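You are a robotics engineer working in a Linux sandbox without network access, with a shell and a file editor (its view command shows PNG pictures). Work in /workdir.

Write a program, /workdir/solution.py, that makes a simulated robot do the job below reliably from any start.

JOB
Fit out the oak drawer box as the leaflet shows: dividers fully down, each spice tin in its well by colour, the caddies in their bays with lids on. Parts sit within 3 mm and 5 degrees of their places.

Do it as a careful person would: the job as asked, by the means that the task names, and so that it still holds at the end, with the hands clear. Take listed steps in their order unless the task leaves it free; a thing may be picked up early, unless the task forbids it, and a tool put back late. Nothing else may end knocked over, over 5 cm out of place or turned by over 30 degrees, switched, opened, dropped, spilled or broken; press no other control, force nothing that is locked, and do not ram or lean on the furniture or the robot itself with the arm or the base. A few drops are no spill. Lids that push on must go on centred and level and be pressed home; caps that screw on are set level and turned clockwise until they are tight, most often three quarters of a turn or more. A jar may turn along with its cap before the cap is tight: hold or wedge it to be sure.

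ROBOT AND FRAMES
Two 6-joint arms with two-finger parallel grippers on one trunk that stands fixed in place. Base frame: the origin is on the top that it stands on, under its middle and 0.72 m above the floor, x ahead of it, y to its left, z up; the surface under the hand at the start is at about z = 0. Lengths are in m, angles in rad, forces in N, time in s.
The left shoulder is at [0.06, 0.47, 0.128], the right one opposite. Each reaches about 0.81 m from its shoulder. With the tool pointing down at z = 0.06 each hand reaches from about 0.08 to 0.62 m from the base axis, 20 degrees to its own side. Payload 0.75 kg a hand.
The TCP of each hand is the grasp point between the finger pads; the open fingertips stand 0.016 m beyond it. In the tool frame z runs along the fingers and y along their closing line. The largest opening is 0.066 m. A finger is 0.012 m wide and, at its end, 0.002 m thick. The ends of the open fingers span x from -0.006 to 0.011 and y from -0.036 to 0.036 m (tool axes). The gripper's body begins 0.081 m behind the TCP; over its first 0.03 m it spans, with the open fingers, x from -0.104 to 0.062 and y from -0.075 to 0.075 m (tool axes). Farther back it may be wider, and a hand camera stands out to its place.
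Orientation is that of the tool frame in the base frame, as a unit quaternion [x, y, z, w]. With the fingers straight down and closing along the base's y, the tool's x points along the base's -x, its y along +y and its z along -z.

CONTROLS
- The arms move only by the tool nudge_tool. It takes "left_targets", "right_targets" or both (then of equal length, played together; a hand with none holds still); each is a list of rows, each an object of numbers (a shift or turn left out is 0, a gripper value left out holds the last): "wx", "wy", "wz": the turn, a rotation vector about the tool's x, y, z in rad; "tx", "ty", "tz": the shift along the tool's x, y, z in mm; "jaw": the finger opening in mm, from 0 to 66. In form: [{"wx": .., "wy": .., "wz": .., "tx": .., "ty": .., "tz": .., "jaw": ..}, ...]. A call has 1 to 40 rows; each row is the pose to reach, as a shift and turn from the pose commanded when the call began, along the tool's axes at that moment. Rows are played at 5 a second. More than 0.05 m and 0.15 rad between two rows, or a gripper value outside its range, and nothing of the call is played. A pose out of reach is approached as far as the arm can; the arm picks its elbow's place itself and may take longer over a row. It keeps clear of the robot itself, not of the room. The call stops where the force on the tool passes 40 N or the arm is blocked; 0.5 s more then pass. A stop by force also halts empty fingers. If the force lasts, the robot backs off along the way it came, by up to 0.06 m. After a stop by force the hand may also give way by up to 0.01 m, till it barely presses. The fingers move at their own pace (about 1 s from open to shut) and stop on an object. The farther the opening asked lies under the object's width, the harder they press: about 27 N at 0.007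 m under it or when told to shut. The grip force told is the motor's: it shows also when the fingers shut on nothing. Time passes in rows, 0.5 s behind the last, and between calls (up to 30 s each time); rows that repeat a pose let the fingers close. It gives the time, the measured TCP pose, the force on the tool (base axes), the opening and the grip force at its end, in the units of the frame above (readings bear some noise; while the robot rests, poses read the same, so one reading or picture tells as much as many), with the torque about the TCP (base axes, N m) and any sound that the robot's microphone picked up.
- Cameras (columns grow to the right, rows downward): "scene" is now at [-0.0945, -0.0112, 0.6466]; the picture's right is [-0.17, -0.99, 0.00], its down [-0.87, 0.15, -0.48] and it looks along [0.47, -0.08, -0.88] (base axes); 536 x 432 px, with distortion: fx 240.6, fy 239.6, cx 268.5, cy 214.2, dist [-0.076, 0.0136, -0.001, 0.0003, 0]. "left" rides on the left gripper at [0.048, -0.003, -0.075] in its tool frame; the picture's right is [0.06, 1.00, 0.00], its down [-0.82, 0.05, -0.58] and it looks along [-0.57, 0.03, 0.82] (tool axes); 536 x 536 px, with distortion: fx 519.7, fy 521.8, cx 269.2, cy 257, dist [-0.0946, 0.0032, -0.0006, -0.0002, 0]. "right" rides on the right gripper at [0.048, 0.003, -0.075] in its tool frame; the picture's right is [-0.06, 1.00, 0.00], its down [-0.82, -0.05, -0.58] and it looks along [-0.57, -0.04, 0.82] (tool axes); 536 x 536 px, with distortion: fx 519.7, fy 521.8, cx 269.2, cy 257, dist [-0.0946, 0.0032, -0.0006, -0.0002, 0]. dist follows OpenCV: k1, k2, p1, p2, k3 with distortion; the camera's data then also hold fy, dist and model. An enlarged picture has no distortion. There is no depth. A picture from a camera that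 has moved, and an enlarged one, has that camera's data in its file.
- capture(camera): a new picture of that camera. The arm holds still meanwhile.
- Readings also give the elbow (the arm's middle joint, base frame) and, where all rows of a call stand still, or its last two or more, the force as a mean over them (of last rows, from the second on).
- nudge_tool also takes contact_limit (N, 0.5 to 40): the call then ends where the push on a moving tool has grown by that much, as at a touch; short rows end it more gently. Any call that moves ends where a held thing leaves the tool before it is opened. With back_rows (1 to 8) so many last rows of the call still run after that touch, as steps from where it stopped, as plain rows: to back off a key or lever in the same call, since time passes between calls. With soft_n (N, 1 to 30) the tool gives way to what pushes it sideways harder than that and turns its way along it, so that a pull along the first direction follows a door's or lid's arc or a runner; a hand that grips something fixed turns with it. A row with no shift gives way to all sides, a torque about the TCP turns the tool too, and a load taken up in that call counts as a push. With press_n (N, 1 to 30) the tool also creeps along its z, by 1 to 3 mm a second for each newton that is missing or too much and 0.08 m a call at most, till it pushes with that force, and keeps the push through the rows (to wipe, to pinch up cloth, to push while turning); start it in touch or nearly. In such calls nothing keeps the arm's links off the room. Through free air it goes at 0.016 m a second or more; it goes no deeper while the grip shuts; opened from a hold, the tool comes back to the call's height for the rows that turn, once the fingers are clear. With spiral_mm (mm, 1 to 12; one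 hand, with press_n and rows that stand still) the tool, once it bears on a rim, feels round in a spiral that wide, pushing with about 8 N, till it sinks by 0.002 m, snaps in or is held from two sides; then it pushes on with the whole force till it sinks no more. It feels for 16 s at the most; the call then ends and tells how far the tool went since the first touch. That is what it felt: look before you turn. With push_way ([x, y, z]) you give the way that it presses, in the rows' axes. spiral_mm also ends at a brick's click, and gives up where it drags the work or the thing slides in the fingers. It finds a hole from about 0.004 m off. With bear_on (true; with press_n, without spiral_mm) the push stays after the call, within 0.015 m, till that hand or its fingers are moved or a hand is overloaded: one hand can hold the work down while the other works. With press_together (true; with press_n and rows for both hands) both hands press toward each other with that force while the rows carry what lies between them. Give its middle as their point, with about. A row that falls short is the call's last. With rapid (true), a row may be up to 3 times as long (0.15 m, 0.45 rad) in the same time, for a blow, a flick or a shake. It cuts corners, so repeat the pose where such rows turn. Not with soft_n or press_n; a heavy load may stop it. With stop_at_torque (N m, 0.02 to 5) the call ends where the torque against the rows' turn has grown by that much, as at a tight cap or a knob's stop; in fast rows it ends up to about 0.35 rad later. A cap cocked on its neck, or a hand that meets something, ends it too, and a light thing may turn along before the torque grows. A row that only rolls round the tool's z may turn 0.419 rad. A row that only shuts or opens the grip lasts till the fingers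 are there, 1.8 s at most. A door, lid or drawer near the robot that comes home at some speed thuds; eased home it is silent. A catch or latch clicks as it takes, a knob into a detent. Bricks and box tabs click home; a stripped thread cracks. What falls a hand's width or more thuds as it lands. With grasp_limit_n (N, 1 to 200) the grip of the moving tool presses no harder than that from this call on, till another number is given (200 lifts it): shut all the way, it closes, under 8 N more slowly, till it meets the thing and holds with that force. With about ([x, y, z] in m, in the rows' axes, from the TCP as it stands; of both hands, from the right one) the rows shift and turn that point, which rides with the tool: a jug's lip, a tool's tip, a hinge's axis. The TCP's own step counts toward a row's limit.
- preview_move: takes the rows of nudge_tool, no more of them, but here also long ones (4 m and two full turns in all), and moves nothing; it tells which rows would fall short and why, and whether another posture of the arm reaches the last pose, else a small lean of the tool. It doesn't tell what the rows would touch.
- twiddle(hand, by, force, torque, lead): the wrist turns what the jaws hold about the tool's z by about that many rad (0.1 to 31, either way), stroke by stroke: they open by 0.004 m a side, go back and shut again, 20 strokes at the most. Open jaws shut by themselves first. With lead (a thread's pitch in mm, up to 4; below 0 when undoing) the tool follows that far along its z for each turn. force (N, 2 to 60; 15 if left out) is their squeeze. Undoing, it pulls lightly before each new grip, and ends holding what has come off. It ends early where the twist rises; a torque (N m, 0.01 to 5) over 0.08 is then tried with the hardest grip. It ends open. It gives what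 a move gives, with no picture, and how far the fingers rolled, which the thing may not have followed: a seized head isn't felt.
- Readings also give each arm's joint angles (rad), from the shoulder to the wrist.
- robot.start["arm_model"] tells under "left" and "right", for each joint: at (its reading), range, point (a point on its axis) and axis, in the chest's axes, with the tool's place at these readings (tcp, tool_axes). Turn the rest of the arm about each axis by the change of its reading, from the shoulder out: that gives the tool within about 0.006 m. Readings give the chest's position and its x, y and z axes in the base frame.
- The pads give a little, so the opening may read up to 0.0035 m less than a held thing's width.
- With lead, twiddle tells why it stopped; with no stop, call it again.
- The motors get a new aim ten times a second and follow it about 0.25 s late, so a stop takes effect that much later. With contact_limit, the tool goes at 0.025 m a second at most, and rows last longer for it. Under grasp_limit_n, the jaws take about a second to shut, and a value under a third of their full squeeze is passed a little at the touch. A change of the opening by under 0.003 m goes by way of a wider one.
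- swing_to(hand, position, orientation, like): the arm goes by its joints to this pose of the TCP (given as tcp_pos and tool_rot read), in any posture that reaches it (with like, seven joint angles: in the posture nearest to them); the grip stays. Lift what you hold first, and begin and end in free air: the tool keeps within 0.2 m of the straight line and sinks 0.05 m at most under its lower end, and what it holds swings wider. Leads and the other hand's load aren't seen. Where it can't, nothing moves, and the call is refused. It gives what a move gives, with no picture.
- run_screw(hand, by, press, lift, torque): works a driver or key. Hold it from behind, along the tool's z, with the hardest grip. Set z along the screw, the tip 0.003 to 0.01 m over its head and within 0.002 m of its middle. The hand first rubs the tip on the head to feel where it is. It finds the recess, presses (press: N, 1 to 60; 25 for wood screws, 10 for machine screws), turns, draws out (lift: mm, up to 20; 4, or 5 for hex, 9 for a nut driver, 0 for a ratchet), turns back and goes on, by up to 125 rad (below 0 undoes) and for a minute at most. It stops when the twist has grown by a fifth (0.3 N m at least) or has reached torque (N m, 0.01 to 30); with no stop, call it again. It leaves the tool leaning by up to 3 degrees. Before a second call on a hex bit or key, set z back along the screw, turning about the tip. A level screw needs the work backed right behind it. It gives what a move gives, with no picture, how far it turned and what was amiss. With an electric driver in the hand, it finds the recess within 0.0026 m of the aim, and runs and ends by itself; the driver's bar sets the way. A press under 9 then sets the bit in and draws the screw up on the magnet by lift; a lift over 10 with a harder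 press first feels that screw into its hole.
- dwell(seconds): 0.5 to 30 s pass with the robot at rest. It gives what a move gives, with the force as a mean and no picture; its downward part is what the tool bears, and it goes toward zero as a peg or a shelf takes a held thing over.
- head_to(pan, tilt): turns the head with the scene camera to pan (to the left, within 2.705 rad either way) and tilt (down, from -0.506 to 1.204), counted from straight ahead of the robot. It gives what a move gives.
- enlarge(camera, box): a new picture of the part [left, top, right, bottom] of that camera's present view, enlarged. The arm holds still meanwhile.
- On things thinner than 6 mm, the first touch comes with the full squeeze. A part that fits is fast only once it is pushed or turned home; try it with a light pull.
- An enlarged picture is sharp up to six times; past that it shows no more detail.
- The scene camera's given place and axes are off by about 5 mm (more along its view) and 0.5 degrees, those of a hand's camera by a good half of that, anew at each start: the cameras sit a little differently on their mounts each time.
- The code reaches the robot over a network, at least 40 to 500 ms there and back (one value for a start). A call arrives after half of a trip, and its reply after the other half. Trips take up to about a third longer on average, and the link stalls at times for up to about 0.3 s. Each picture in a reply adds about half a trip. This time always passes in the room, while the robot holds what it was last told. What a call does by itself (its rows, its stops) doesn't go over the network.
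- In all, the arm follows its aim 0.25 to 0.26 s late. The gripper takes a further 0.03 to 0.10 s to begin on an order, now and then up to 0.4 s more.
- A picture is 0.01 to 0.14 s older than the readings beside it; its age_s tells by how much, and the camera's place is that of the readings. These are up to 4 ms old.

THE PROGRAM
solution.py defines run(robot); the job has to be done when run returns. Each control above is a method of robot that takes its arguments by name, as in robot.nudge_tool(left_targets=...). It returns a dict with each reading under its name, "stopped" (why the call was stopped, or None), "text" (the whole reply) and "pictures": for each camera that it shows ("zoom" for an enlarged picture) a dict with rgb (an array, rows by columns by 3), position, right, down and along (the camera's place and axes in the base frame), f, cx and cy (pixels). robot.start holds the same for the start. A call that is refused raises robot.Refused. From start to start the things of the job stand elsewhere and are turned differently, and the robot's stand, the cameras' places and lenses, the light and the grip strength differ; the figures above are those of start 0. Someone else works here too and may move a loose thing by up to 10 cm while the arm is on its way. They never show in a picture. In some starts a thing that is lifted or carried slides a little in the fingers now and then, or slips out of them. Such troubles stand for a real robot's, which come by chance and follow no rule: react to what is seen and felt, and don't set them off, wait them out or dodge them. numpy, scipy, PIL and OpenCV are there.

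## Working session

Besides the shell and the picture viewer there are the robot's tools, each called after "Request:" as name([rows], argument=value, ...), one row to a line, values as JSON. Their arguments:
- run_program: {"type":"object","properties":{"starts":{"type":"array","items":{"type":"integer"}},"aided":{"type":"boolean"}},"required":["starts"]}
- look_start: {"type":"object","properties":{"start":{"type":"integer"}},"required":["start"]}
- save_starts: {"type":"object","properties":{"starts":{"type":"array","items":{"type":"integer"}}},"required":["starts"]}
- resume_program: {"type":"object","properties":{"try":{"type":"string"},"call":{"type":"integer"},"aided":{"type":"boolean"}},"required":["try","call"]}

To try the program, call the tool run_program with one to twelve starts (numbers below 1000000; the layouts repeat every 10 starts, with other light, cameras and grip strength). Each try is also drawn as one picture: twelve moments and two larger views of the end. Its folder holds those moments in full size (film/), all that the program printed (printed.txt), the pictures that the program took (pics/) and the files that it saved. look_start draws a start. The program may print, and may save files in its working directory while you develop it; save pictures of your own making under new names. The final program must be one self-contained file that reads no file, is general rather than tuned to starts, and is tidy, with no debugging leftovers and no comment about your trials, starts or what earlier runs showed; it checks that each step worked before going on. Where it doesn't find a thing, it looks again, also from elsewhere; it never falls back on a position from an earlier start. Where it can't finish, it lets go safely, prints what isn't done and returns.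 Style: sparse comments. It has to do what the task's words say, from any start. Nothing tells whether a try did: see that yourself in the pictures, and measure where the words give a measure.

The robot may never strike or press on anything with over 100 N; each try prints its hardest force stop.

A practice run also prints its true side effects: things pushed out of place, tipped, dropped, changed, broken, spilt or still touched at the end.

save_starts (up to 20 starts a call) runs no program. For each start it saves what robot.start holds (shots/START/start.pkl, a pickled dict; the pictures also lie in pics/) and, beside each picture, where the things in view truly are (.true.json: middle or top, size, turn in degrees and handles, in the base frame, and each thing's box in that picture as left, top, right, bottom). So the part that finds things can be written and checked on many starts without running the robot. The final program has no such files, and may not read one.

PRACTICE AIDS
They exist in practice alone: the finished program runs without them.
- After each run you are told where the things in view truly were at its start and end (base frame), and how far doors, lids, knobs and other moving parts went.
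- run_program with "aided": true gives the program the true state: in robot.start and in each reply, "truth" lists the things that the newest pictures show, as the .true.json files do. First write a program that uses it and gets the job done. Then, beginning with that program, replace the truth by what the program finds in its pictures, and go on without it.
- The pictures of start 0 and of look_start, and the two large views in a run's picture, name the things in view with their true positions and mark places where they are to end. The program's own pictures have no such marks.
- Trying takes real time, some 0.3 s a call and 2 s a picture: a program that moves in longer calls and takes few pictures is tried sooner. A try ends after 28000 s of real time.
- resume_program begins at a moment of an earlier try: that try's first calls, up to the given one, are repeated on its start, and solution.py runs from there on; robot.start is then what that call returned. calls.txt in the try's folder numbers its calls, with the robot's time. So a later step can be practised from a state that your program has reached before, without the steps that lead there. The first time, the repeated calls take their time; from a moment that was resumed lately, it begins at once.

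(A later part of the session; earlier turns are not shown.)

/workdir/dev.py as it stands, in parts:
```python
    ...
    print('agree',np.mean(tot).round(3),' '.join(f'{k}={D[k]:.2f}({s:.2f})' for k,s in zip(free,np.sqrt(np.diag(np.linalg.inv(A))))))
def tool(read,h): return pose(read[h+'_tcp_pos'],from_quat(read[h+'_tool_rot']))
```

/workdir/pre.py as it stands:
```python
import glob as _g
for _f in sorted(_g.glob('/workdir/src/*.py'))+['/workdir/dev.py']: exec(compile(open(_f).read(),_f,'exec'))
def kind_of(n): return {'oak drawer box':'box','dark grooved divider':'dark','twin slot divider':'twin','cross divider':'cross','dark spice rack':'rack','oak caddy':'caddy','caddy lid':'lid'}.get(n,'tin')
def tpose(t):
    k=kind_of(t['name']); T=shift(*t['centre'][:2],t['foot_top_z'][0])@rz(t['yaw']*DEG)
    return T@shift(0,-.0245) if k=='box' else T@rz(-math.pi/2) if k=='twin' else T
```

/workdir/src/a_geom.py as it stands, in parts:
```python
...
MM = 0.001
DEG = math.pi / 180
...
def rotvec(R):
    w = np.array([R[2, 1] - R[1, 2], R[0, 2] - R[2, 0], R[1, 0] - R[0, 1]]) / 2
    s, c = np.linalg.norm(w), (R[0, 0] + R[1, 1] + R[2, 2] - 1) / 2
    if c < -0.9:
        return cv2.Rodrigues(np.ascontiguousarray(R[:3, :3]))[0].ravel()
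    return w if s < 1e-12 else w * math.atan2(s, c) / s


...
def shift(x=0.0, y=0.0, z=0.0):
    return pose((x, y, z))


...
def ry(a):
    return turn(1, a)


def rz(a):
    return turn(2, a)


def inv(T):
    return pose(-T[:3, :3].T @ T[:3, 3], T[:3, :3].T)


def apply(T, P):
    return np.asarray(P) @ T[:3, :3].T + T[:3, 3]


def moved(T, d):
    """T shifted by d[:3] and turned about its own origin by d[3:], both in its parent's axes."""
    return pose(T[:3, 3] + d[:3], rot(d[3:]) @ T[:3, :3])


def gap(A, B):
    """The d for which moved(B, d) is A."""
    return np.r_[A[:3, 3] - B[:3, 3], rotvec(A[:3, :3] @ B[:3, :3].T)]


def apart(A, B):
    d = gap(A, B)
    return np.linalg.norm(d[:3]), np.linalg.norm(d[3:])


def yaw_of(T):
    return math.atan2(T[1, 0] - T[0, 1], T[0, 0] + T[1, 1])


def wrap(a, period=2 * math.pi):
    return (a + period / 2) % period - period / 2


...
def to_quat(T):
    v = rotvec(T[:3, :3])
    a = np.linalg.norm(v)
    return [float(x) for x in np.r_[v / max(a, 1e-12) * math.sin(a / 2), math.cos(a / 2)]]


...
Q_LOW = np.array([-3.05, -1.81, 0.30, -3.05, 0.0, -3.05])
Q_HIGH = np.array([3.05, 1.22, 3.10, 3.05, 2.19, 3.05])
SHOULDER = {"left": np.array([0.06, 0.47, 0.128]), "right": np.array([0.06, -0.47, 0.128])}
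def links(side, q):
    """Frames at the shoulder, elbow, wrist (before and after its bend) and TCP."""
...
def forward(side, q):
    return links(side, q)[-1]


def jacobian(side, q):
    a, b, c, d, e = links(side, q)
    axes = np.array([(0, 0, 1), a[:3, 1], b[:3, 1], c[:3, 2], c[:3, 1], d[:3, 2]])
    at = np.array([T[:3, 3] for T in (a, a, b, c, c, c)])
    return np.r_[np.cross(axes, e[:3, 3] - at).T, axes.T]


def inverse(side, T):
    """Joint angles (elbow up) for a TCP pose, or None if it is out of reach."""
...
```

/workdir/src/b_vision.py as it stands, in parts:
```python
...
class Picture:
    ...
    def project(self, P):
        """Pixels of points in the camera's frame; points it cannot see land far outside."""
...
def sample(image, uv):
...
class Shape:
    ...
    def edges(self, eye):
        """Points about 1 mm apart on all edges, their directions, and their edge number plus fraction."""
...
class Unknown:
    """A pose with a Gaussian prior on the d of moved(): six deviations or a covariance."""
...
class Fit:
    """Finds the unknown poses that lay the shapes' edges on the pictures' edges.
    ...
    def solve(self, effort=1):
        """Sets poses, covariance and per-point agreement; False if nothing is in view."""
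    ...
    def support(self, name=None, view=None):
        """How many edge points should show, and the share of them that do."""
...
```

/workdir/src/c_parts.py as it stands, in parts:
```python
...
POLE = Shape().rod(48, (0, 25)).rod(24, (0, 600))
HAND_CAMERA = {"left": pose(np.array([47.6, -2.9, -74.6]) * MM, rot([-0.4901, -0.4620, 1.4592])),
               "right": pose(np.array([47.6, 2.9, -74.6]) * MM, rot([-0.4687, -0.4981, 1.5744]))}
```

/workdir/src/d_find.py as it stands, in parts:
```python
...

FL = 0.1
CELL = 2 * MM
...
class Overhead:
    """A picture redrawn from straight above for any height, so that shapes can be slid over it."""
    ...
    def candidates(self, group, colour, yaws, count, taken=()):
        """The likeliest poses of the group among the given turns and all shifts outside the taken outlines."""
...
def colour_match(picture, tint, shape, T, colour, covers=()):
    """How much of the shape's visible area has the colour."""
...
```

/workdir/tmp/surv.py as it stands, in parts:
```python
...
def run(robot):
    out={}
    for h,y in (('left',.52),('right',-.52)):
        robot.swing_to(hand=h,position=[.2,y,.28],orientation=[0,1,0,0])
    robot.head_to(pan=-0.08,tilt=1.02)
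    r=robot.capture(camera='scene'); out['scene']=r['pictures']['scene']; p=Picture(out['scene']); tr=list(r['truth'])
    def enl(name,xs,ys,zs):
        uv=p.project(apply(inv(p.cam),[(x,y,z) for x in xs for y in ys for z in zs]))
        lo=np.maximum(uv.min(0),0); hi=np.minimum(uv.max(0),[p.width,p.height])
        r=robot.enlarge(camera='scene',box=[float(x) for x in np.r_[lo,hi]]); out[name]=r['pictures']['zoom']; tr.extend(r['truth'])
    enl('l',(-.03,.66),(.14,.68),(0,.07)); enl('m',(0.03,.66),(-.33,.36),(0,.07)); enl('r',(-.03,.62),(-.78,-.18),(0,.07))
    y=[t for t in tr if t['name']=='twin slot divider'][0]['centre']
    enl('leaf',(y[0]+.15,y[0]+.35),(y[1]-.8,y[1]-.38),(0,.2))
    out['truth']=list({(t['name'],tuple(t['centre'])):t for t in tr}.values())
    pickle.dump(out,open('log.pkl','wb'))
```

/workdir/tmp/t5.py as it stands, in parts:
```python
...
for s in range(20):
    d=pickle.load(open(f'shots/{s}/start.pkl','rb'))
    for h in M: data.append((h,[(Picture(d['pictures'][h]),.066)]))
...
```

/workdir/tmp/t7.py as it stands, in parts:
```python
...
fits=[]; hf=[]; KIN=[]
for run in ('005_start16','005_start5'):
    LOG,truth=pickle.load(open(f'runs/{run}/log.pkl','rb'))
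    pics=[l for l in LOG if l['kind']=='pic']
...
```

```bash
cd /workdir && python - <<'E'
import pickle,numpy as np
np.set_printoptions(precision=3,suppress=True,linewidth=200)
S=[pickle.load(open(f'shots/{s}/start.pkl','rb')) for s in range(20)]
for h in('left','right'):
    P=np.array([s[h+'_tcp_pos'] for s in S]); print(P.min(0),P.max(0))
print(S[0].keys(), S[0]['pictures']['left'].keys(), S[0]['left_joint angles'])
s=open('src/c_parts.py').read()
s=s.replace("[47.6, -2.9, -74.6]","[47.39, -2.86, -74.13]").replace("[47.6, 2.9, -74.6]","[47.65, 2.98, -74.99]")
open('src/c_parts.py','w').write(s)
exec(open('pre.py').read())
for h in('left','right'):
    M=[]
    for run in ('005_start16','005_start5'):
        LOG,truth=pickle.load(open(f'runs/{run}/log.pkl','rb'))
        M+=[gap(inv(tool(l['read'],h))@Picture(l['pics'][h]).cam,HAND_CAMERA[h])*1000 for l in LOG if l['kind']=='pic' and l['cam']==h]
    print(np.mean(M,0),np.std(M,0))
    M=[gap(inv(tool(s,h))@Picture(s['pictures'][h]).cam,HAND_CAMERA[h])*1000 for s in S]; print(np.mean(M,0),np.std(M,0))
print(LOG[-1]['read'])
E
sed -n 1,30p tmp/t7.py | cut -c1-260
```

```text
[0.289 0.002 0.204] [0.396 0.47  0.27 ]
[ 0.3   -0.47   0.204] [ 0.399 -0.187  0.347]
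dict_keys(['stopped', 'text', 'time_s', 'left_tcp_pos', 'left_tool_rot', 'left_ft_force', 'left_torque', 'left_grip_width', 'left_grip_force', 'left_joint angles', 'left_elbow', 'right_tcp_pos', 'right_tool_rot', 'right_ft_force', 'right_torque', 'right_grip_width', 'right_grip_force', 'right_joint angles', 'right_elbow', 'chest position', 'chest axes', 'head pan, tilt', 'pictures', 'arm_model']) dict_keys(['position', 'right', 'down', 'along', 'f', 'cx', 'cy', 'fy', 'dist', 'model', 'age_s', 'rgb']) [0.97, 0.712, 0.0, 0.473, 0.0, 1.972, 0.967]
[-0.   -0.    0.   -0.07 -0.01  0.03] [0.3  0.31 0.28 1.43 1.55 1.4 ]
[ 0.21  0.02  0.07 -0.09  0.24  0.39] [0.25 0.29 0.24 1.17 1.3  0.94]
[ 0.   -0.   -0.   -0.    0.07 -0.03] [0.41 0.27 0.23 1.21 1.26 1.87]
[-0.12 -0.1  -0.06 -0.45  0.36  0.26] [0.37 0.32 0.13 1.16 0.92 1.1 ]
{'stopped': None, 'time_s': 195.8, 'left_tcp_pos': [0.251, 0.5593, 0.247], 'left_tool_rot': [-0.001, 1.0, -0.003, -0.005], 'left_ft_force': [0.1, -0.6, -0.6], 'left_torque': [-0.03, 0.0, 0.03], 'left_grip_width': 0.0659, 'left_grip_force': 0.1, 'left_joint angles': [-0.438, -0.48, 0.0, 1.967, 0.002, 1.669, -0.438], 'left_elbow': [-0.0181, 0.4339, 0.422], 'right_tcp_pos': [0.2045, -0.5615, 0.2467], 'right_tool_rot': [-0.001, 1.0, 0.001, -0.007], 'right_ft_force': [2.8, -1.9, 1.9], 'right_torque': [-0.11, -0.1, -0.01], 'right_grip_width': 0.0659, 'right_grip_force': 0.1, 'right_joint angles': [-0.557, -0.613, 0.0, 2.054, -0.007, 1.714, -0.56], 'right_elbow': [-0.0451, -0.404, 0.4081], "right joints allow a turn about the tool's z of": [3.491, -2.443], 'chest position': [0.0, -0.0001, 0.1281], 'chest axes': [[1.0, 0.0, 0.0], [0.0, 1.0, 0.0], [0.0, 0.0, 1.0]], 'head pan, tilt': [-0.098, 1.0]}
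for f in ('src/a_geom.py','src/b_vision.py','dev.py','tmp/models0.py'): exec(open('/workdir/'+f).read())
M=pickle.load(open('tmp/M.pkl','rb'))
SH=finger_shapes(FD); G=-.15e-3; SH['box']=box_shape(D); SH.update(parts(PD))
def fingers(T,j): return [(None,SH['f-'],T@shift(y=-j/2),.001),(None,SH['f+'],T@shift(y=j/2),.001)]
fits=[]; hf=[]; KIN=[]
for run in ('005_start16','005_start5'):
    LOG,truth=pickle.load(open(f'runs/{run}/log.pkl','rb'))
    pics=[l for l in LOG if l['kind']=='pic']
    W={f"{kind(n)}{i}{n[:3]}":(kind(n),tpose(t)) for n,ts in truth.items() for i,t in enumerate(ts)}
    W['stand']=('stand',W['twin0twi'][1]@shift(-.02,0,-.006))
    def world(C,s): return [(n,SH[k],inv(C)@s.get(n,T),G) for n,(k,T) in s['W'].items()]
    P=[Picture(l['pics']['zoom']) for l in pics[2:12]]
    f=Fit({'C':Unknown(P[0].cam,[.006]*3+[.01]*3)},[(p,lambda s,W=W:world(s['C'],{**s,'W':W})) for p in P]); f.solve(2); C=f.poses['C']
    print(f.support(),gap(C,P[0].cam)*1000)
    near=lambda p,C:[n for n,(k,T) in W.items() if k!='box' and p.inside(p.project(apply(inv(C),T[:3,3])),-10)]
    for p in P[4:]:
        f=Fit({n:Unknown(W[n][1],[.001,.001,0,0,0,.01]) for n in near(p,C)},[(p,lambda s,W=W,C=C:world(C,{**s,'W':W}))]); f.solve(1); fits.append(f)
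    for h in M:
        L=[l for l in pics if l['cam']==h]
        f=Fit({'M':Unknown(M[h],[.002]*3+[.004]*3)},[(Picture(l['pics'][h]),lambda s,j=l['read'][h+'_grip_width']:[('f',)+x[1:3]+(G,) for x in fingers(inv(s['M']),j)]) for l in L[:3]]); f.solve(2); Mh=f.poses['M']
        for i,l in enumerate(L[4:]):
            p=Picture(l['pics'][h]); H0=p.cam@inv(M[h])
            V=[(p,lambda s,Mh=Mh,W=W:world(s['H']@Mh,{**s,'W':W})+fingers(inv(Mh),.066))]
            f=Fit({'H':Unknown(H0,[.007]*3+[.04]*3)},V); f.solve(6); KIN.append((run,h,H0,f.poses['H'],f.cov['H'],f.support(),l['read'],l['cmd'][h]))
            if i>=12:
                f=Fit({'H':Unknown(f.poses['H'],[.002]*3+[.01]*3),**{n:Unknown(W[n][1],[.0007,.0007,0,0,0,.007]) for n in near(p,f.poses['H']@Mh)}},V); f.solve(0); hf.append(f)
pickle.dump(KIN,open('tmp/kin.pkl','wb')); print(np.array([k[5][1] for k in KIN]))
adjust(fits+hf,SH,parts,PD,list(PD),[4,3,3,2,2,1.5,1,1,.7])
mont([draw(f.views[0][0],f.views[0][1](f.at(f.u)),1,5) for f in [fits[6],fits[7],fits[11],hf[1],hf[3],hf[7],hf[10],hf[15],hf[20]]],'tmp/a.png',3)
```

```bash
cd /workdir && sed -i 's/^FL = 0.1$//; s/FL \*\* 2/0.08 ** 2/' src/d_find.py && python - <<'E'
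s=open('/workdir/src/d_find.py').read().replace("things\n\n\nCELL","things\n\nCELL"); open('/workdir/src/d_find.py','w').write(s)
E
cat > src/e_arm.py <<'E'


# ---------------------------------------------------------------- the arms

DOWN = ry(math.pi)
OPEN = 66 * MM
JOINT_SIGNS = {"left": np.array([-1, 1, 1, -1, 1, -1]), "right": np.ones(6)}


class Trouble(Exception):
    """A step did not work."""


def weight_torque(side, q):
    a, b, _, d, _ = links(side, q)
    masses = [(0.79, a, 0.21, 2), (0.73, b, 0.184, 3), (0.715, d, 0.1, 5)]
    axes = [(1, a, a[:3, 1]), (2, b, b[:3, 1]), (3, d, b[:3, 2]), (4, d, d[:3, 1])]
    torque = np.zeros(6)
    for kg, T, z, joints in masses:
        for j, pivot, axis in axes[:joints - 1]:
            arm = T[:3, 3] + z * T[:3, 2] - pivot[:3, 3]
            torque[j] += 9.81 * kg * (axis[0] * arm[1] - axis[1] * arm[0])
    return torque


def arm_solids(side, H, q, jaw):
    upper, fore = links(side, q)[:2]
    fingers = [(FINGERS[k], H @ shift(y=k * jaw / 2)) for k in (-1, 1)]
    return fingers + [(PALM, H), (LENS, H), (FOREARM, fore), (UPPER_ARM, upper)]


class Arm:
    """Moves one arm against its joints' friction and learns how its true pose differs from the readings."""

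    def __init__(self, robot, side):
        self.robot, self.name = robot, side
        self.camera = HAND_CAMERA[side]
        rng = np.random.default_rng(0)
        self.waves = rng.normal(size=(12, 6)) * [2.0, 2.0, 1.5, 1.0, 1.0, 1.0]
        self.read(robot.start)
        self.error = np.zeros(self.error_model(self.q).shape[1])
        self.error_cov = np.eye(len(self.error))
        self.slack = np.zeros(6)
        self.drag = np.zeros((3, 6))
        self.command, self.jaw = None, OPEN

    def read(self, reply):
        self.q = np.array(reply[self.name + "_joint angles"])[[0, 1, 3, 4, 5, 6]] * JOINT_SIGNS[self.name]
        self.width = reply[self.name + "_grip_width"]

    def error_model(self, q):
        """How joint offsets, sag, a shifted base and a smooth remainder move the TCP."""
        J, phase = jacobian(self.name, q), self.waves @ q
        smooth = np.r_[np.cos(phase), np.sin(phase)] / math.sqrt(len(phase))
        return np.c_[J * [0.015, 0.015, 0.015, 0.04, 0.04, 0.04],
                     (J * weight_torque(self.name, q))[:, 1:5] * [0.0015, 0.002, 0.008, 0.008],
                     np.eye(6)[:, :3] * 5 * MM, np.kron(smooth, np.diag([MM] * 3 + [0.004] * 3))]

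    def true_pose(self, q):
        return moved(forward(self.name, q), self.error_model(q) @ self.error + self.slack)

    def at(self, poses=()):
        return poses[self.name] if self.name in poses else self.true_pose(self.q)

    def spread(self):
        A = self.error_model(self.q)
        return A @ self.error_cov @ A.T + np.diag([0.5 * MM] * 3 + [0.002] * 3) ** 2

    def learn(self, H, cov):
        A, prior = self.error_model(self.q), self.spread()
        gain = self.error_cov @ A.T @ np.linalg.inv(prior)
        seen = gap(H, forward(self.name, self.q))
        self.error = self.error + gain @ (seen - A @ self.error)
        self.error_cov = self.error_cov - gain @ (prior - cov) @ gain.T
        self.slack = seen - A @ self.error

    def joints(self, H):
        """The joint readings at which the TCP truly is at H, or None."""
        q = inverse(self.name, H)
        for _ in range(3):
            if q is not None:
                q = inverse(self.name, moved(H, -self.error_model(q) @ self.error - self.slack))
        return q if q is not None and (q > Q_LOW).all() and (q < Q_HIGH).all() else None

    def solids(self, poses=()):
        return arm_solids(self.name, self.at(poses), self.q, self.width)

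    def picture(self):
        picture = Picture(self.robot.capture(camera=self.name)["pictures"][self.name])
        q = inverse(self.name, picture.cam @ inv(HAND_CAMERA[self.name]))
        if q is not None and np.abs(q - self.q).max() < 0.03:
            self.q = q
        return picture

    def lead(self, q, way):
        """How far the command must lie from q for joints that arrive there going the given way."""
        g = weight_torque(self.name, q)
        friction = np.array([3, 8, 5.5, 2.5, 2.5, 5]) + np.abs(g) * [0, 2, 1, 0, 0, 0]
        learned = self.drag[way.astype(int), np.arange(6)]
        return 0.001 * (g * [0, 3.5, 2.5, 12, 12, 0] + way * friction) + learned

    def swing(self, T):
        self.read(self.robot.swing_to(hand=self.name, position=T[:3, 3].tolist(), orientation=to_quat(T)))
        self.command = T

    def play(self, poses, jaws):
        for first in range(0, len(poses), 40):
            rows = []
            for T, jaw in zip(poses[first:first + 40], jaws[first:]):
                D = inv(self.command) @ T
                values = np.r_[rotvec(D[:3, :3]), D[:3, 3] / MM, min(66.0, max(0.0, jaw / MM))].tolist()
                rows.append(dict(zip(("wx", "wy", "wz", "tx", "ty", "tz", "jaw"), values)))
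            reply = self.robot.nudge_tool(**{self.name + "_targets": rows})
            self.read(reply)
            self.command, self.jaw = T, jaw
            if reply["stopped"]:
                self.command = forward(self.name, self.q)
                raise Trouble(f"the {self.name} arm was stopped: {reply['stopped']}")

    def grip(self, jaw, rows=5):
        self.play([self.command] * rows, [jaw] * rows)

    def follow(self, path, jaw=None, rest=3, free=True):
        """Takes the TCP through true poses, one a row; in free air it also learns the friction from the outcome."""
        aims, before, way = [], self.q, np.zeros(6)
        for H in path:
            q = self.joints(H)
            if q is None:
                raise Trouble(f"out of the {self.name} arm's reach")
            way = np.where(np.abs(q - before) > 4e-4, np.sign(q - before), way)
            before = np.where(np.abs(q - before) > 4e-4, q, before)
            aims.append(forward(self.name, q + self.lead(q, way)))
        if rest:
            aims += aims[-1:] * rest + [forward(self.name, q + self.lead(q, 0 * way))]
        self.play(aims, [self.jaw if jaw is None else jaw] * len(aims))
        if free and rest:
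            self.drag[way.astype(int), np.arange(6)] += 0.3 * np.abs(way) * np.clip(q - self.q, -0.006, 0.006)
E
cat > src/f_world.py <<'E'


# ---------------------------------------------------------------- what is where

SNUG = -0.15 * MM
MAT = 2 * MM


def level(move, swivel, rise=0.0, tilt=0.0):
    return np.diag([move, move, rise, tilt, tilt, swivel]) ** 2


def corners(shape, T, margin=0.0):
    P = shape.edges(np.ones(3))[0]
    lo, hi = np.minimum(P.min(0), 0) - margin, P.max(0) + margin
    return apply(T, [(x, y, z) for z in (lo[2], hi[2]) for x in (lo[0], hi[0]) for y in (lo[1], hi[1])])


class Thing:
    """Its pose is kept relative to what carries it: nothing, the box or a hand."""

    def __init__(self, name, kind, colour):
        self.name, self.kind, self.colour, self.shape = name, kind, colour, SHAPES[kind]
        self.parent = self.local = self.goal = None
        self.done = False

    def at(self, poses=()):
        T = poses[self.name] if self.name in poses else self.local
        return T if self.parent is None else self.parent.at(poses) @ T

    def put(self, T, parent=None):
        self.parent, self.local = parent, T if parent is None else inv(parent.at()) @ T


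class World:
    def __init__(self, robot):
        self.robot = robot
        self.arms = [Arm(robot, side) for side in SHOULDER]
        self.box, self.stand = Thing("box", "box", "oak"), Thing("stand", "stand", "oak")
        self.dividers = [Thing(name, name.split()[0], "brown" if "dark" in name else "oak") for name in STAND_SLOTS]
        self.rack = Thing("rack", "rack", "brown")
        self.tins = [Thing(colour + " tin", "tin", colour) for colour in TIN_COLOURS]
        self.caddies = [Thing(f"caddy {i}", "caddy", "oak") for i in (1, 2, 3)]
        self.lids = [Thing(f"lid {i}", "lid", "brown") for i in (1, 2, 3)]
        self.parts = self.dividers + [self.rack] + self.tins + self.caddies + self.lids
        self.fixtures = [(POLE, np.eye(4))] + [(ARM_BASE, shift(*p[:2])) for p in SHOULDER.values()]
        self.head = self.tint = None

    def things(self):
        return [t for t in [self.box, self.stand] + self.parts if t.local is not None]

    def other(self, arm):
        return self.arms[1 - self.arms.index(arm)]

    def zoom(self, points):
        """An enlarged scene picture that shows the points."""
        uv = self.head.project(apply(inv(self.head.cam), points))
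        frame = np.array([self.head.width, self.head.height], float)
        size = frame * np.clip((np.ptp(uv, axis=0) / frame).max(), 1 / 6, 0.98)
        low = np.clip((uv.min(0) + uv.max(0) - size) / 2, 0, frame - size - 1e-3)
        picture = Picture(self.robot.enlarge(camera="scene", box=np.r_[low, low + size].tolist())["pictures"]["zoom"])
        picture.cam = self.head_fix @ picture.cam
        return picture

    def layout(self, picture, carrier=None):
        """Lays out everything in view of the scene camera, or of the carrier's hand camera."""
        rest = {arm.name: arm.at() for arm in self.arms}
        back = inv(rest[carrier.name] @ carrier.camera if carrier else picture.cam)
        near = []
        for thing in self.things():
            uv = picture.project(apply(back, corners(thing.shape, thing.at(rest), 0.02)))
            if (uv.max(0) > 0).all() and (uv.min(0) < (picture.width, picture.height)).all():
                near.append(thing)

        def lay_out(poses):
            poses = {**rest, **poses}
            back = inv(poses[carrier.name] @ carrier.camera if carrier else poses.get("head", picture.cam))
            out = [(t.name if t.name in poses else None, t.shape, back @ t.at(poses), SNUG) for t in near]
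            for arm in self.arms:
                for i, (shape, T) in enumerate(arm.solids(poses)[:2 if arm is carrier else 6]):
                    out.append((None, shape, back @ T, MM if i < 2 else 3 * MM))
            return out + [(None, shape, back @ T, 0.0) for shape, T in self.fixtures[1:]]

        return picture, lay_out

    def fit(self, views, spreads, effort=1):
        """Fits the poses of the things and arms that have a spread; changes nothing yet."""
        unknowns = {x.name: Unknown(x.at() if x in self.arms else x.local, s) for x, s in spreads.items()}
        fit = Fit(unknowns, [self.layout(*view) for view in views])
        return fit if fit.solve(effort) else None

    def accept(self, fit):
        for thing in self.things():
            thing.local = fit.poses.get(thing.name, thing.local)
        for arm in self.arms:
            if arm.name in fit.poses:
                arm.learn(fit.poses[arm.name], fit.cov[arm.name])

    def overview(self):
        tiles = [self.zoom([(x, y, z) for x in (-0.03, 0.66) for y in ys for z in (0, 0.07)])
                 for ys in ((-0.3, 0.3), (0.14, 0.68), (-0.78, -0.18))]
        self.tint = np.median(tiles[0].log.reshape(-1, 3), 0)
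        return [Overhead(tile, self.tint) for tile in tiles]

    def guesses(self, maps, group, colour, step, count):
        taken = [corners(t.shape, t.at(), 0.008)[:4, :2] for t in self.things()]
        yaws = np.arange(0, 180, step) * DEG
        found = [(score, T, m.picture) for m in maps for score, T in m.candidates(group, colour, yaws, count, taken)]
        best = []
        for _, T, picture in sorted(found, key=lambda x: -x[0]):
            if all(apart(T, B)[0] > 0.012 or apart(T, B)[1] > 0.3 for B, _ in best):
                middle = [np.abs(m.picture.project(apply(inv(m.picture.cam), T[:3, 3])) - (268, 216)).max() for m in maps]
                best.append((T, maps[int(np.argmin(middle))].picture))
        return best[:count]

    def rate(self, thing, T, picture):
        """Fits a thing near the guess T and tells how well edges and colour bear that out."""
        thing.put(T)
        fit = self.fit([(picture,)], {thing: level(3 * MM, 0.07, 0.7 * MM)})
        thing.local = None
        if fit is None:
            return 0.0, T
        T = fit.poses[thing.name]
        tone = colour_match(picture, self.tint, thing.shape, T, thing.colour)
        return fit.support(thing.name)[1] * min(1.0, tone / 0.35), T

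    def find_box(self, maps):
        box, rated = self.box, []
        box.local = None
        for T, picture in self.guesses(maps[:1], [(box.shape, shift(z=MAT))], "oak", 2.5, 3):
            turns = [T @ rz(k * math.pi / 2) @ shift(z=MAT) for k in range(4)]
            front = [(x * MM, 139 * MM, 74 * MM) for x in range(-140, 141, 10)]
            greens = [sample(picture.log, picture.project(apply(inv(picture.cam) @ B, front))) for B in turns]
            T = turns[int(np.argmax([(g[:, 1] - g[:, 0]).mean() for g in greens]))]
            box.put(T)
            fit = self.fit([(picture,)], {box: level(10 * MM, 0.04, 6 * MM, 0.01)}, 3)
            if fit:
                rated.append((fit.support(box.name)[1], fit.poses[box.name]))
        T = max(rated, key=lambda x: x[0])[1]
        box.put(shift(*T[:2, 3], MAT) @ rz(yaw_of(T)))
        picture = self.zoom(corners(box.shape, box.local, 0.01))
        fit = Fit({"head": Unknown(picture.cam, level(0, 0, 8 * MM, 0.01)), "box": Unknown(box.local, level(6 * MM, 0.01))},
                  [self.layout(picture)])
        if not fit.solve(4) or fit.support("box")[1] < 0.5:
            box.local = None
            raise Trouble("the drawer box was not found")
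        self.accept(fit)
        self.correct_head(fit.poses["head"] @ inv(picture.cam), maps)

    def correct_head(self, change, maps):
        self.head_fix = change @ self.head_fix
        for picture in [self.head] + [m.picture for m in maps]:
            picture.cam = change @ picture.cam
        maps[:] = [Overhead(m.picture, self.tint) for m in maps]

    def find_stand(self, maps):
        slots = {t: shift(STAND_SLOTS[t.name] * MM, 0, 6 * MM) for t in self.dividers}
        slots[self.stand] = np.eye(4)
        rated = []
        for guess, picture in self.guesses(maps[:1], [(t.shape, slots[t]) for t in self.dividers], "oak", 3, 6):
            back = inv(picture.cam)
            fit = Fit({"all": Unknown(guess, level(6 * MM, 0.03))},
                      [(picture, lambda p: [("all", t.shape, back @ p["all"] @ T, SNUG) for t, T in slots.items()])])
            if fit.solve(1):
                for T in (fit.poses["all"], fit.poses["all"] @ rz(math.pi)):
                    tones = [colour_match(picture, self.tint, t.shape, T @ slots[t], t.colour) for t in self.dividers]
                    rated.append((fit.support()[1] + 0.5 * min(tones), T))
        score, T = max(rated, key=lambda x: x[0], default=(0, None))
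        if score < 0.55:
            raise Trouble("the dividers were not found")
        for thing, slot in slots.items():
            thing.put(T @ slot)

    def find_loose(self, maps, things):
        """Finds like things that stand upright on the worktop."""
        for thing in things:
            thing.parent = thing.local = None
        first = things[0]
        step = {"tin": 180, "rack": 4}.get(first.kind, 7.5)
        guesses = self.guesses(maps, [(first.shape, np.eye(4))], first.colour, step, 3 * len(things) + (step < 180) * 2)
        rated = sorted((self.rate(first, T, picture) for T, picture in guesses), key=lambda x: -x[0])
        missing = list(things)
        for score, T in rated:
            if missing and score > 0.5 and all(t.local is None or apart(T, t.local)[0] > 0.05 for t in things):
                missing.pop(0).put(T)
        self.rated = rated

    def survey(self):
        self.robot.head_to(pan=-0.08, tilt=1.02)
        self.head = Picture(self.robot.capture(camera="scene")["pictures"]["scene"])
        self.head_fix = np.eye(4)
        maps = self.overview()
        self.find_box(maps)
        self.find_stand(maps)
        for things in [[t] for t in self.tins] + [[self.rack], self.lids, self.caddies]:
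            self.find_loose(maps, things)
E
cat > tmp/t15.py <<'E'
exec(open('/workdir/pre.py').read())
class Fake:
    def __init__(s,L): s.L=L; s.start=pickle.load(open('shots/0/start.pkl','rb')); s.n=0
    def head_to(s,**k): pass
    def capture(s,camera): return {'pictures':{'scene':s.L['scene']}}
    def enlarge(s,**k): s.n+=1; return {'pictures':{'zoom':s.L['mlrmmmm'[s.n-1]]}}
old=World.find_loose
def fl(self,maps,things):
    old(self,maps,things); R.append(things[0].name[:3]+':'+','.join(f'{x[0]*100:.0f}' for x in self.rated[:len(things)+1+(len(things)>1)]))
World.find_loose=fl
for s in map(int,sys.argv[1:]):
    L=pickle.load(open(f'runs/007_start{s}/log.pkl','rb')); w=World(Fake(L)); R=[]
    for a,y in zip(w.arms,(.52,-.52)): a.q=inverse(a.name,shift(.2,y,.28)@DOWN)
    t0=time.time()
    try: w.survey()
    except Trouble as e: print(s,e); continue
    o=[]
    for t in sorted(L['truth'],key=lambda t:t['name']):
        k=kind_of(t['name']); T=tpose(t)
        c=[x for x in w.things() if x.kind==k and (k!='tin' or x.colour in t['name'])]
        if not c: o.append(k+':MISSING'); continue
        x=min(c,key=lambda x:apart(x.at(),T)[0]); d=gap(x.at(),T)
        if k in('cross','twin'): continue
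        o.append(f"{k[:3]}({d[0]*1e3:.0f},{d[1]*1e3:.0f}"+(')' if k=='tin' else f",{wrap(yaw_of(x.at())-yaw_of(T),math.pi*(2 if k in('box','dark') else 1))/DEG:.0f})"))
    print(s,round(time.time()-t0),' '.join(o)); print('    ',' '.join(R))
    pickle.dump({t.name:t.at() for t in w.things()},open(f'tmp/world{s%10}.pkl','wb'))
E
export OMP_NUM_THREADS=1 OPENBLAS_NUM_THREADS=1; python tmp/t15.py 20 21 22 23 24 > tmp/o1 2>&1 & python tmp/t15.py 25 26 27 28 29 >tmp/o2 2>&1; wait; cat tmp/o1 tmp/o2
```

```text
20 7 tin(-3,2) lid(-1,2,-1) lid(-1,2,-0) dar(-0,1,0) rac(-1,2,-0) tin(-3,1) cad(-2,1,0) cad(-0,1,-1) cad(0,3,1) box(-2,1,-0) tin(-1,1) tin(-2,2) tin(-2,1)
     bla:64,42 whi:90,44 gre:77,50 yel:82,41 red:79,35 rac:86,70 lid:94,88,85,74,66 cad:74,73,65,60,60
21 6 tin(3,6) lid(4,6,0) lid(4,5,1) dar(6,5,-0) rac(4,5,-0) tin(3,4) cad(5,5,0) cad(5,5,-1) cad(6,5,1) box(4,6,-0) tin(4,6) tin(4,6) tin(3,5)
     bla:68,18 whi:100,56 gre:80,60 yel:74,30 red:58,47 rac:93,74 lid:92,83,71,66,65 cad:80,72,64,62,53
22 6 tin(-6,4) lid(-7,2,1) lid(-7,3,-0) dar(-4,3,-0) rac(-6,3,0) tin(-5,4) cad(-5,4,0) cad(-4,3,1) cad(-4,3,1) box(-7,3,0) tin(-6,3) tin(-7,3) tin(-7,3)
     bla:91,36 whi:95,60 gre:86,50 yel:87,50 red:79,26 rac:91,66 lid:85,85,84,79,72 cad:85,69,69,67,59
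23 6 tin(2,3) lid(3,4,0) lid(3,4,1) dar(3,3,0) rac(2,2,-0) tin(3,4) cad(3,3,-1) cad(1,3,-0) cad(2,3,0) box(2,2,0) tin(1,2) tin(3,3) tin(3,2)
     bla:57,48 whi:100,47 gre:67,47 yel:64,32 red:88,63 rac:88,70 lid:88,86,86,74,72 cad:87,75,68,62,50
24 6 tin(11,2) lid(14,1,1) lid(14,0,-0) dar(12,2,0) rac(12,3,-0) tin(11,4) cad(11,3,-0) cad(165,-27,-11) cad(9,2,0) box(11,1,-0) tin(13,1) tin(13,1) tin(11,2)
     bla:77,38 whi:95,53 gre:65,59 yel:96,58 red:75,63 rac:85,70 lid:88,86,81,57,55 cad:70,69,65,63,63
25 6 tin(7,-1) lid(6,-0,-0) lid(5,2,0) dar(7,-1,0) rac(6,-1,0) tin(5,-1) cad(9,-0,1) cad(9,0,1) cad(7,-1,1) box(7,-1,0) tin(4,-2) tin(5,-0) tin(5,1)
     bla:92,48 whi:91,53 gre:90,55 yel:65,52 red:74,50 rac:93,71 lid:94,76,75,64,51 cad:73,72,66,53,52
26 6 tin(6,-2) lid(71,-176,81) lid(6,-4,-0) dar(7,-3,-0) rac(6,-2,0) tin(5,-1) cad(7,-2,0) cad(7,-2,-0) cad(7,-2,0) box(5,-3,-0) tin(6,-2) tin(6,-2) tin(5,-2)
     bla:84,29 whi:91,58 gre:73,45 yel:74,52 red:71,58 rac:81,59 lid:87,76,69,68,59 cad:77,75,67,61,60
27 6 tin(2,2) lid(3,1,0) lid(3,-0,0) dar(-2,1,0) rac(1,0,-0) tin(-1,1) cad(-4,1,-0) cad(-3,2,-1) cad(-4,-0,1) box(-1,1,-0) tin(2,3) tin(1,1) tin(1,2)
     bla:80,17 whi:95,47 gre:74,58 yel:61,36 red:74,42 rac:91,72 lid:94,85,83,64,62 cad:72,72,67,62,53
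28 6 tin(-1,3) lid(28,-120,-3) lid(-0,3,0) dar(6,1,-0) rac(2,1,-1) tin(0,1) cad(6,3,-1) cad(8,1,-0) cad(7,0,-1) box(3,2,-0) tin(1,1) tin(-0,2) tin(1,2)
     bla:61,19 whi:90,55 gre:75,65 yel:91,48 red:75,47 rac:94,68 lid:86,77,71,71,64 cad:76,70,65,61,53
29 6 tin(-4,-1) lid(-4,-2,-1) lid(-6,-3,2) dar(2,-2,-0) rac(-2,-1,-0) tin(-4,-2) cad(6,-2,-1) cad(-5,-180,-72) cad(5,-1,-1) box(-1,-2,-0) tin(-4,-4) tin(-4,-0) tin(-3,-1)
     bla:76,24 whi:95,47 gre:89,55 yel:86,57 red:74,40 rac:88,68 lid:91,91,79,71,68 cad:73,73,53,51,49
```

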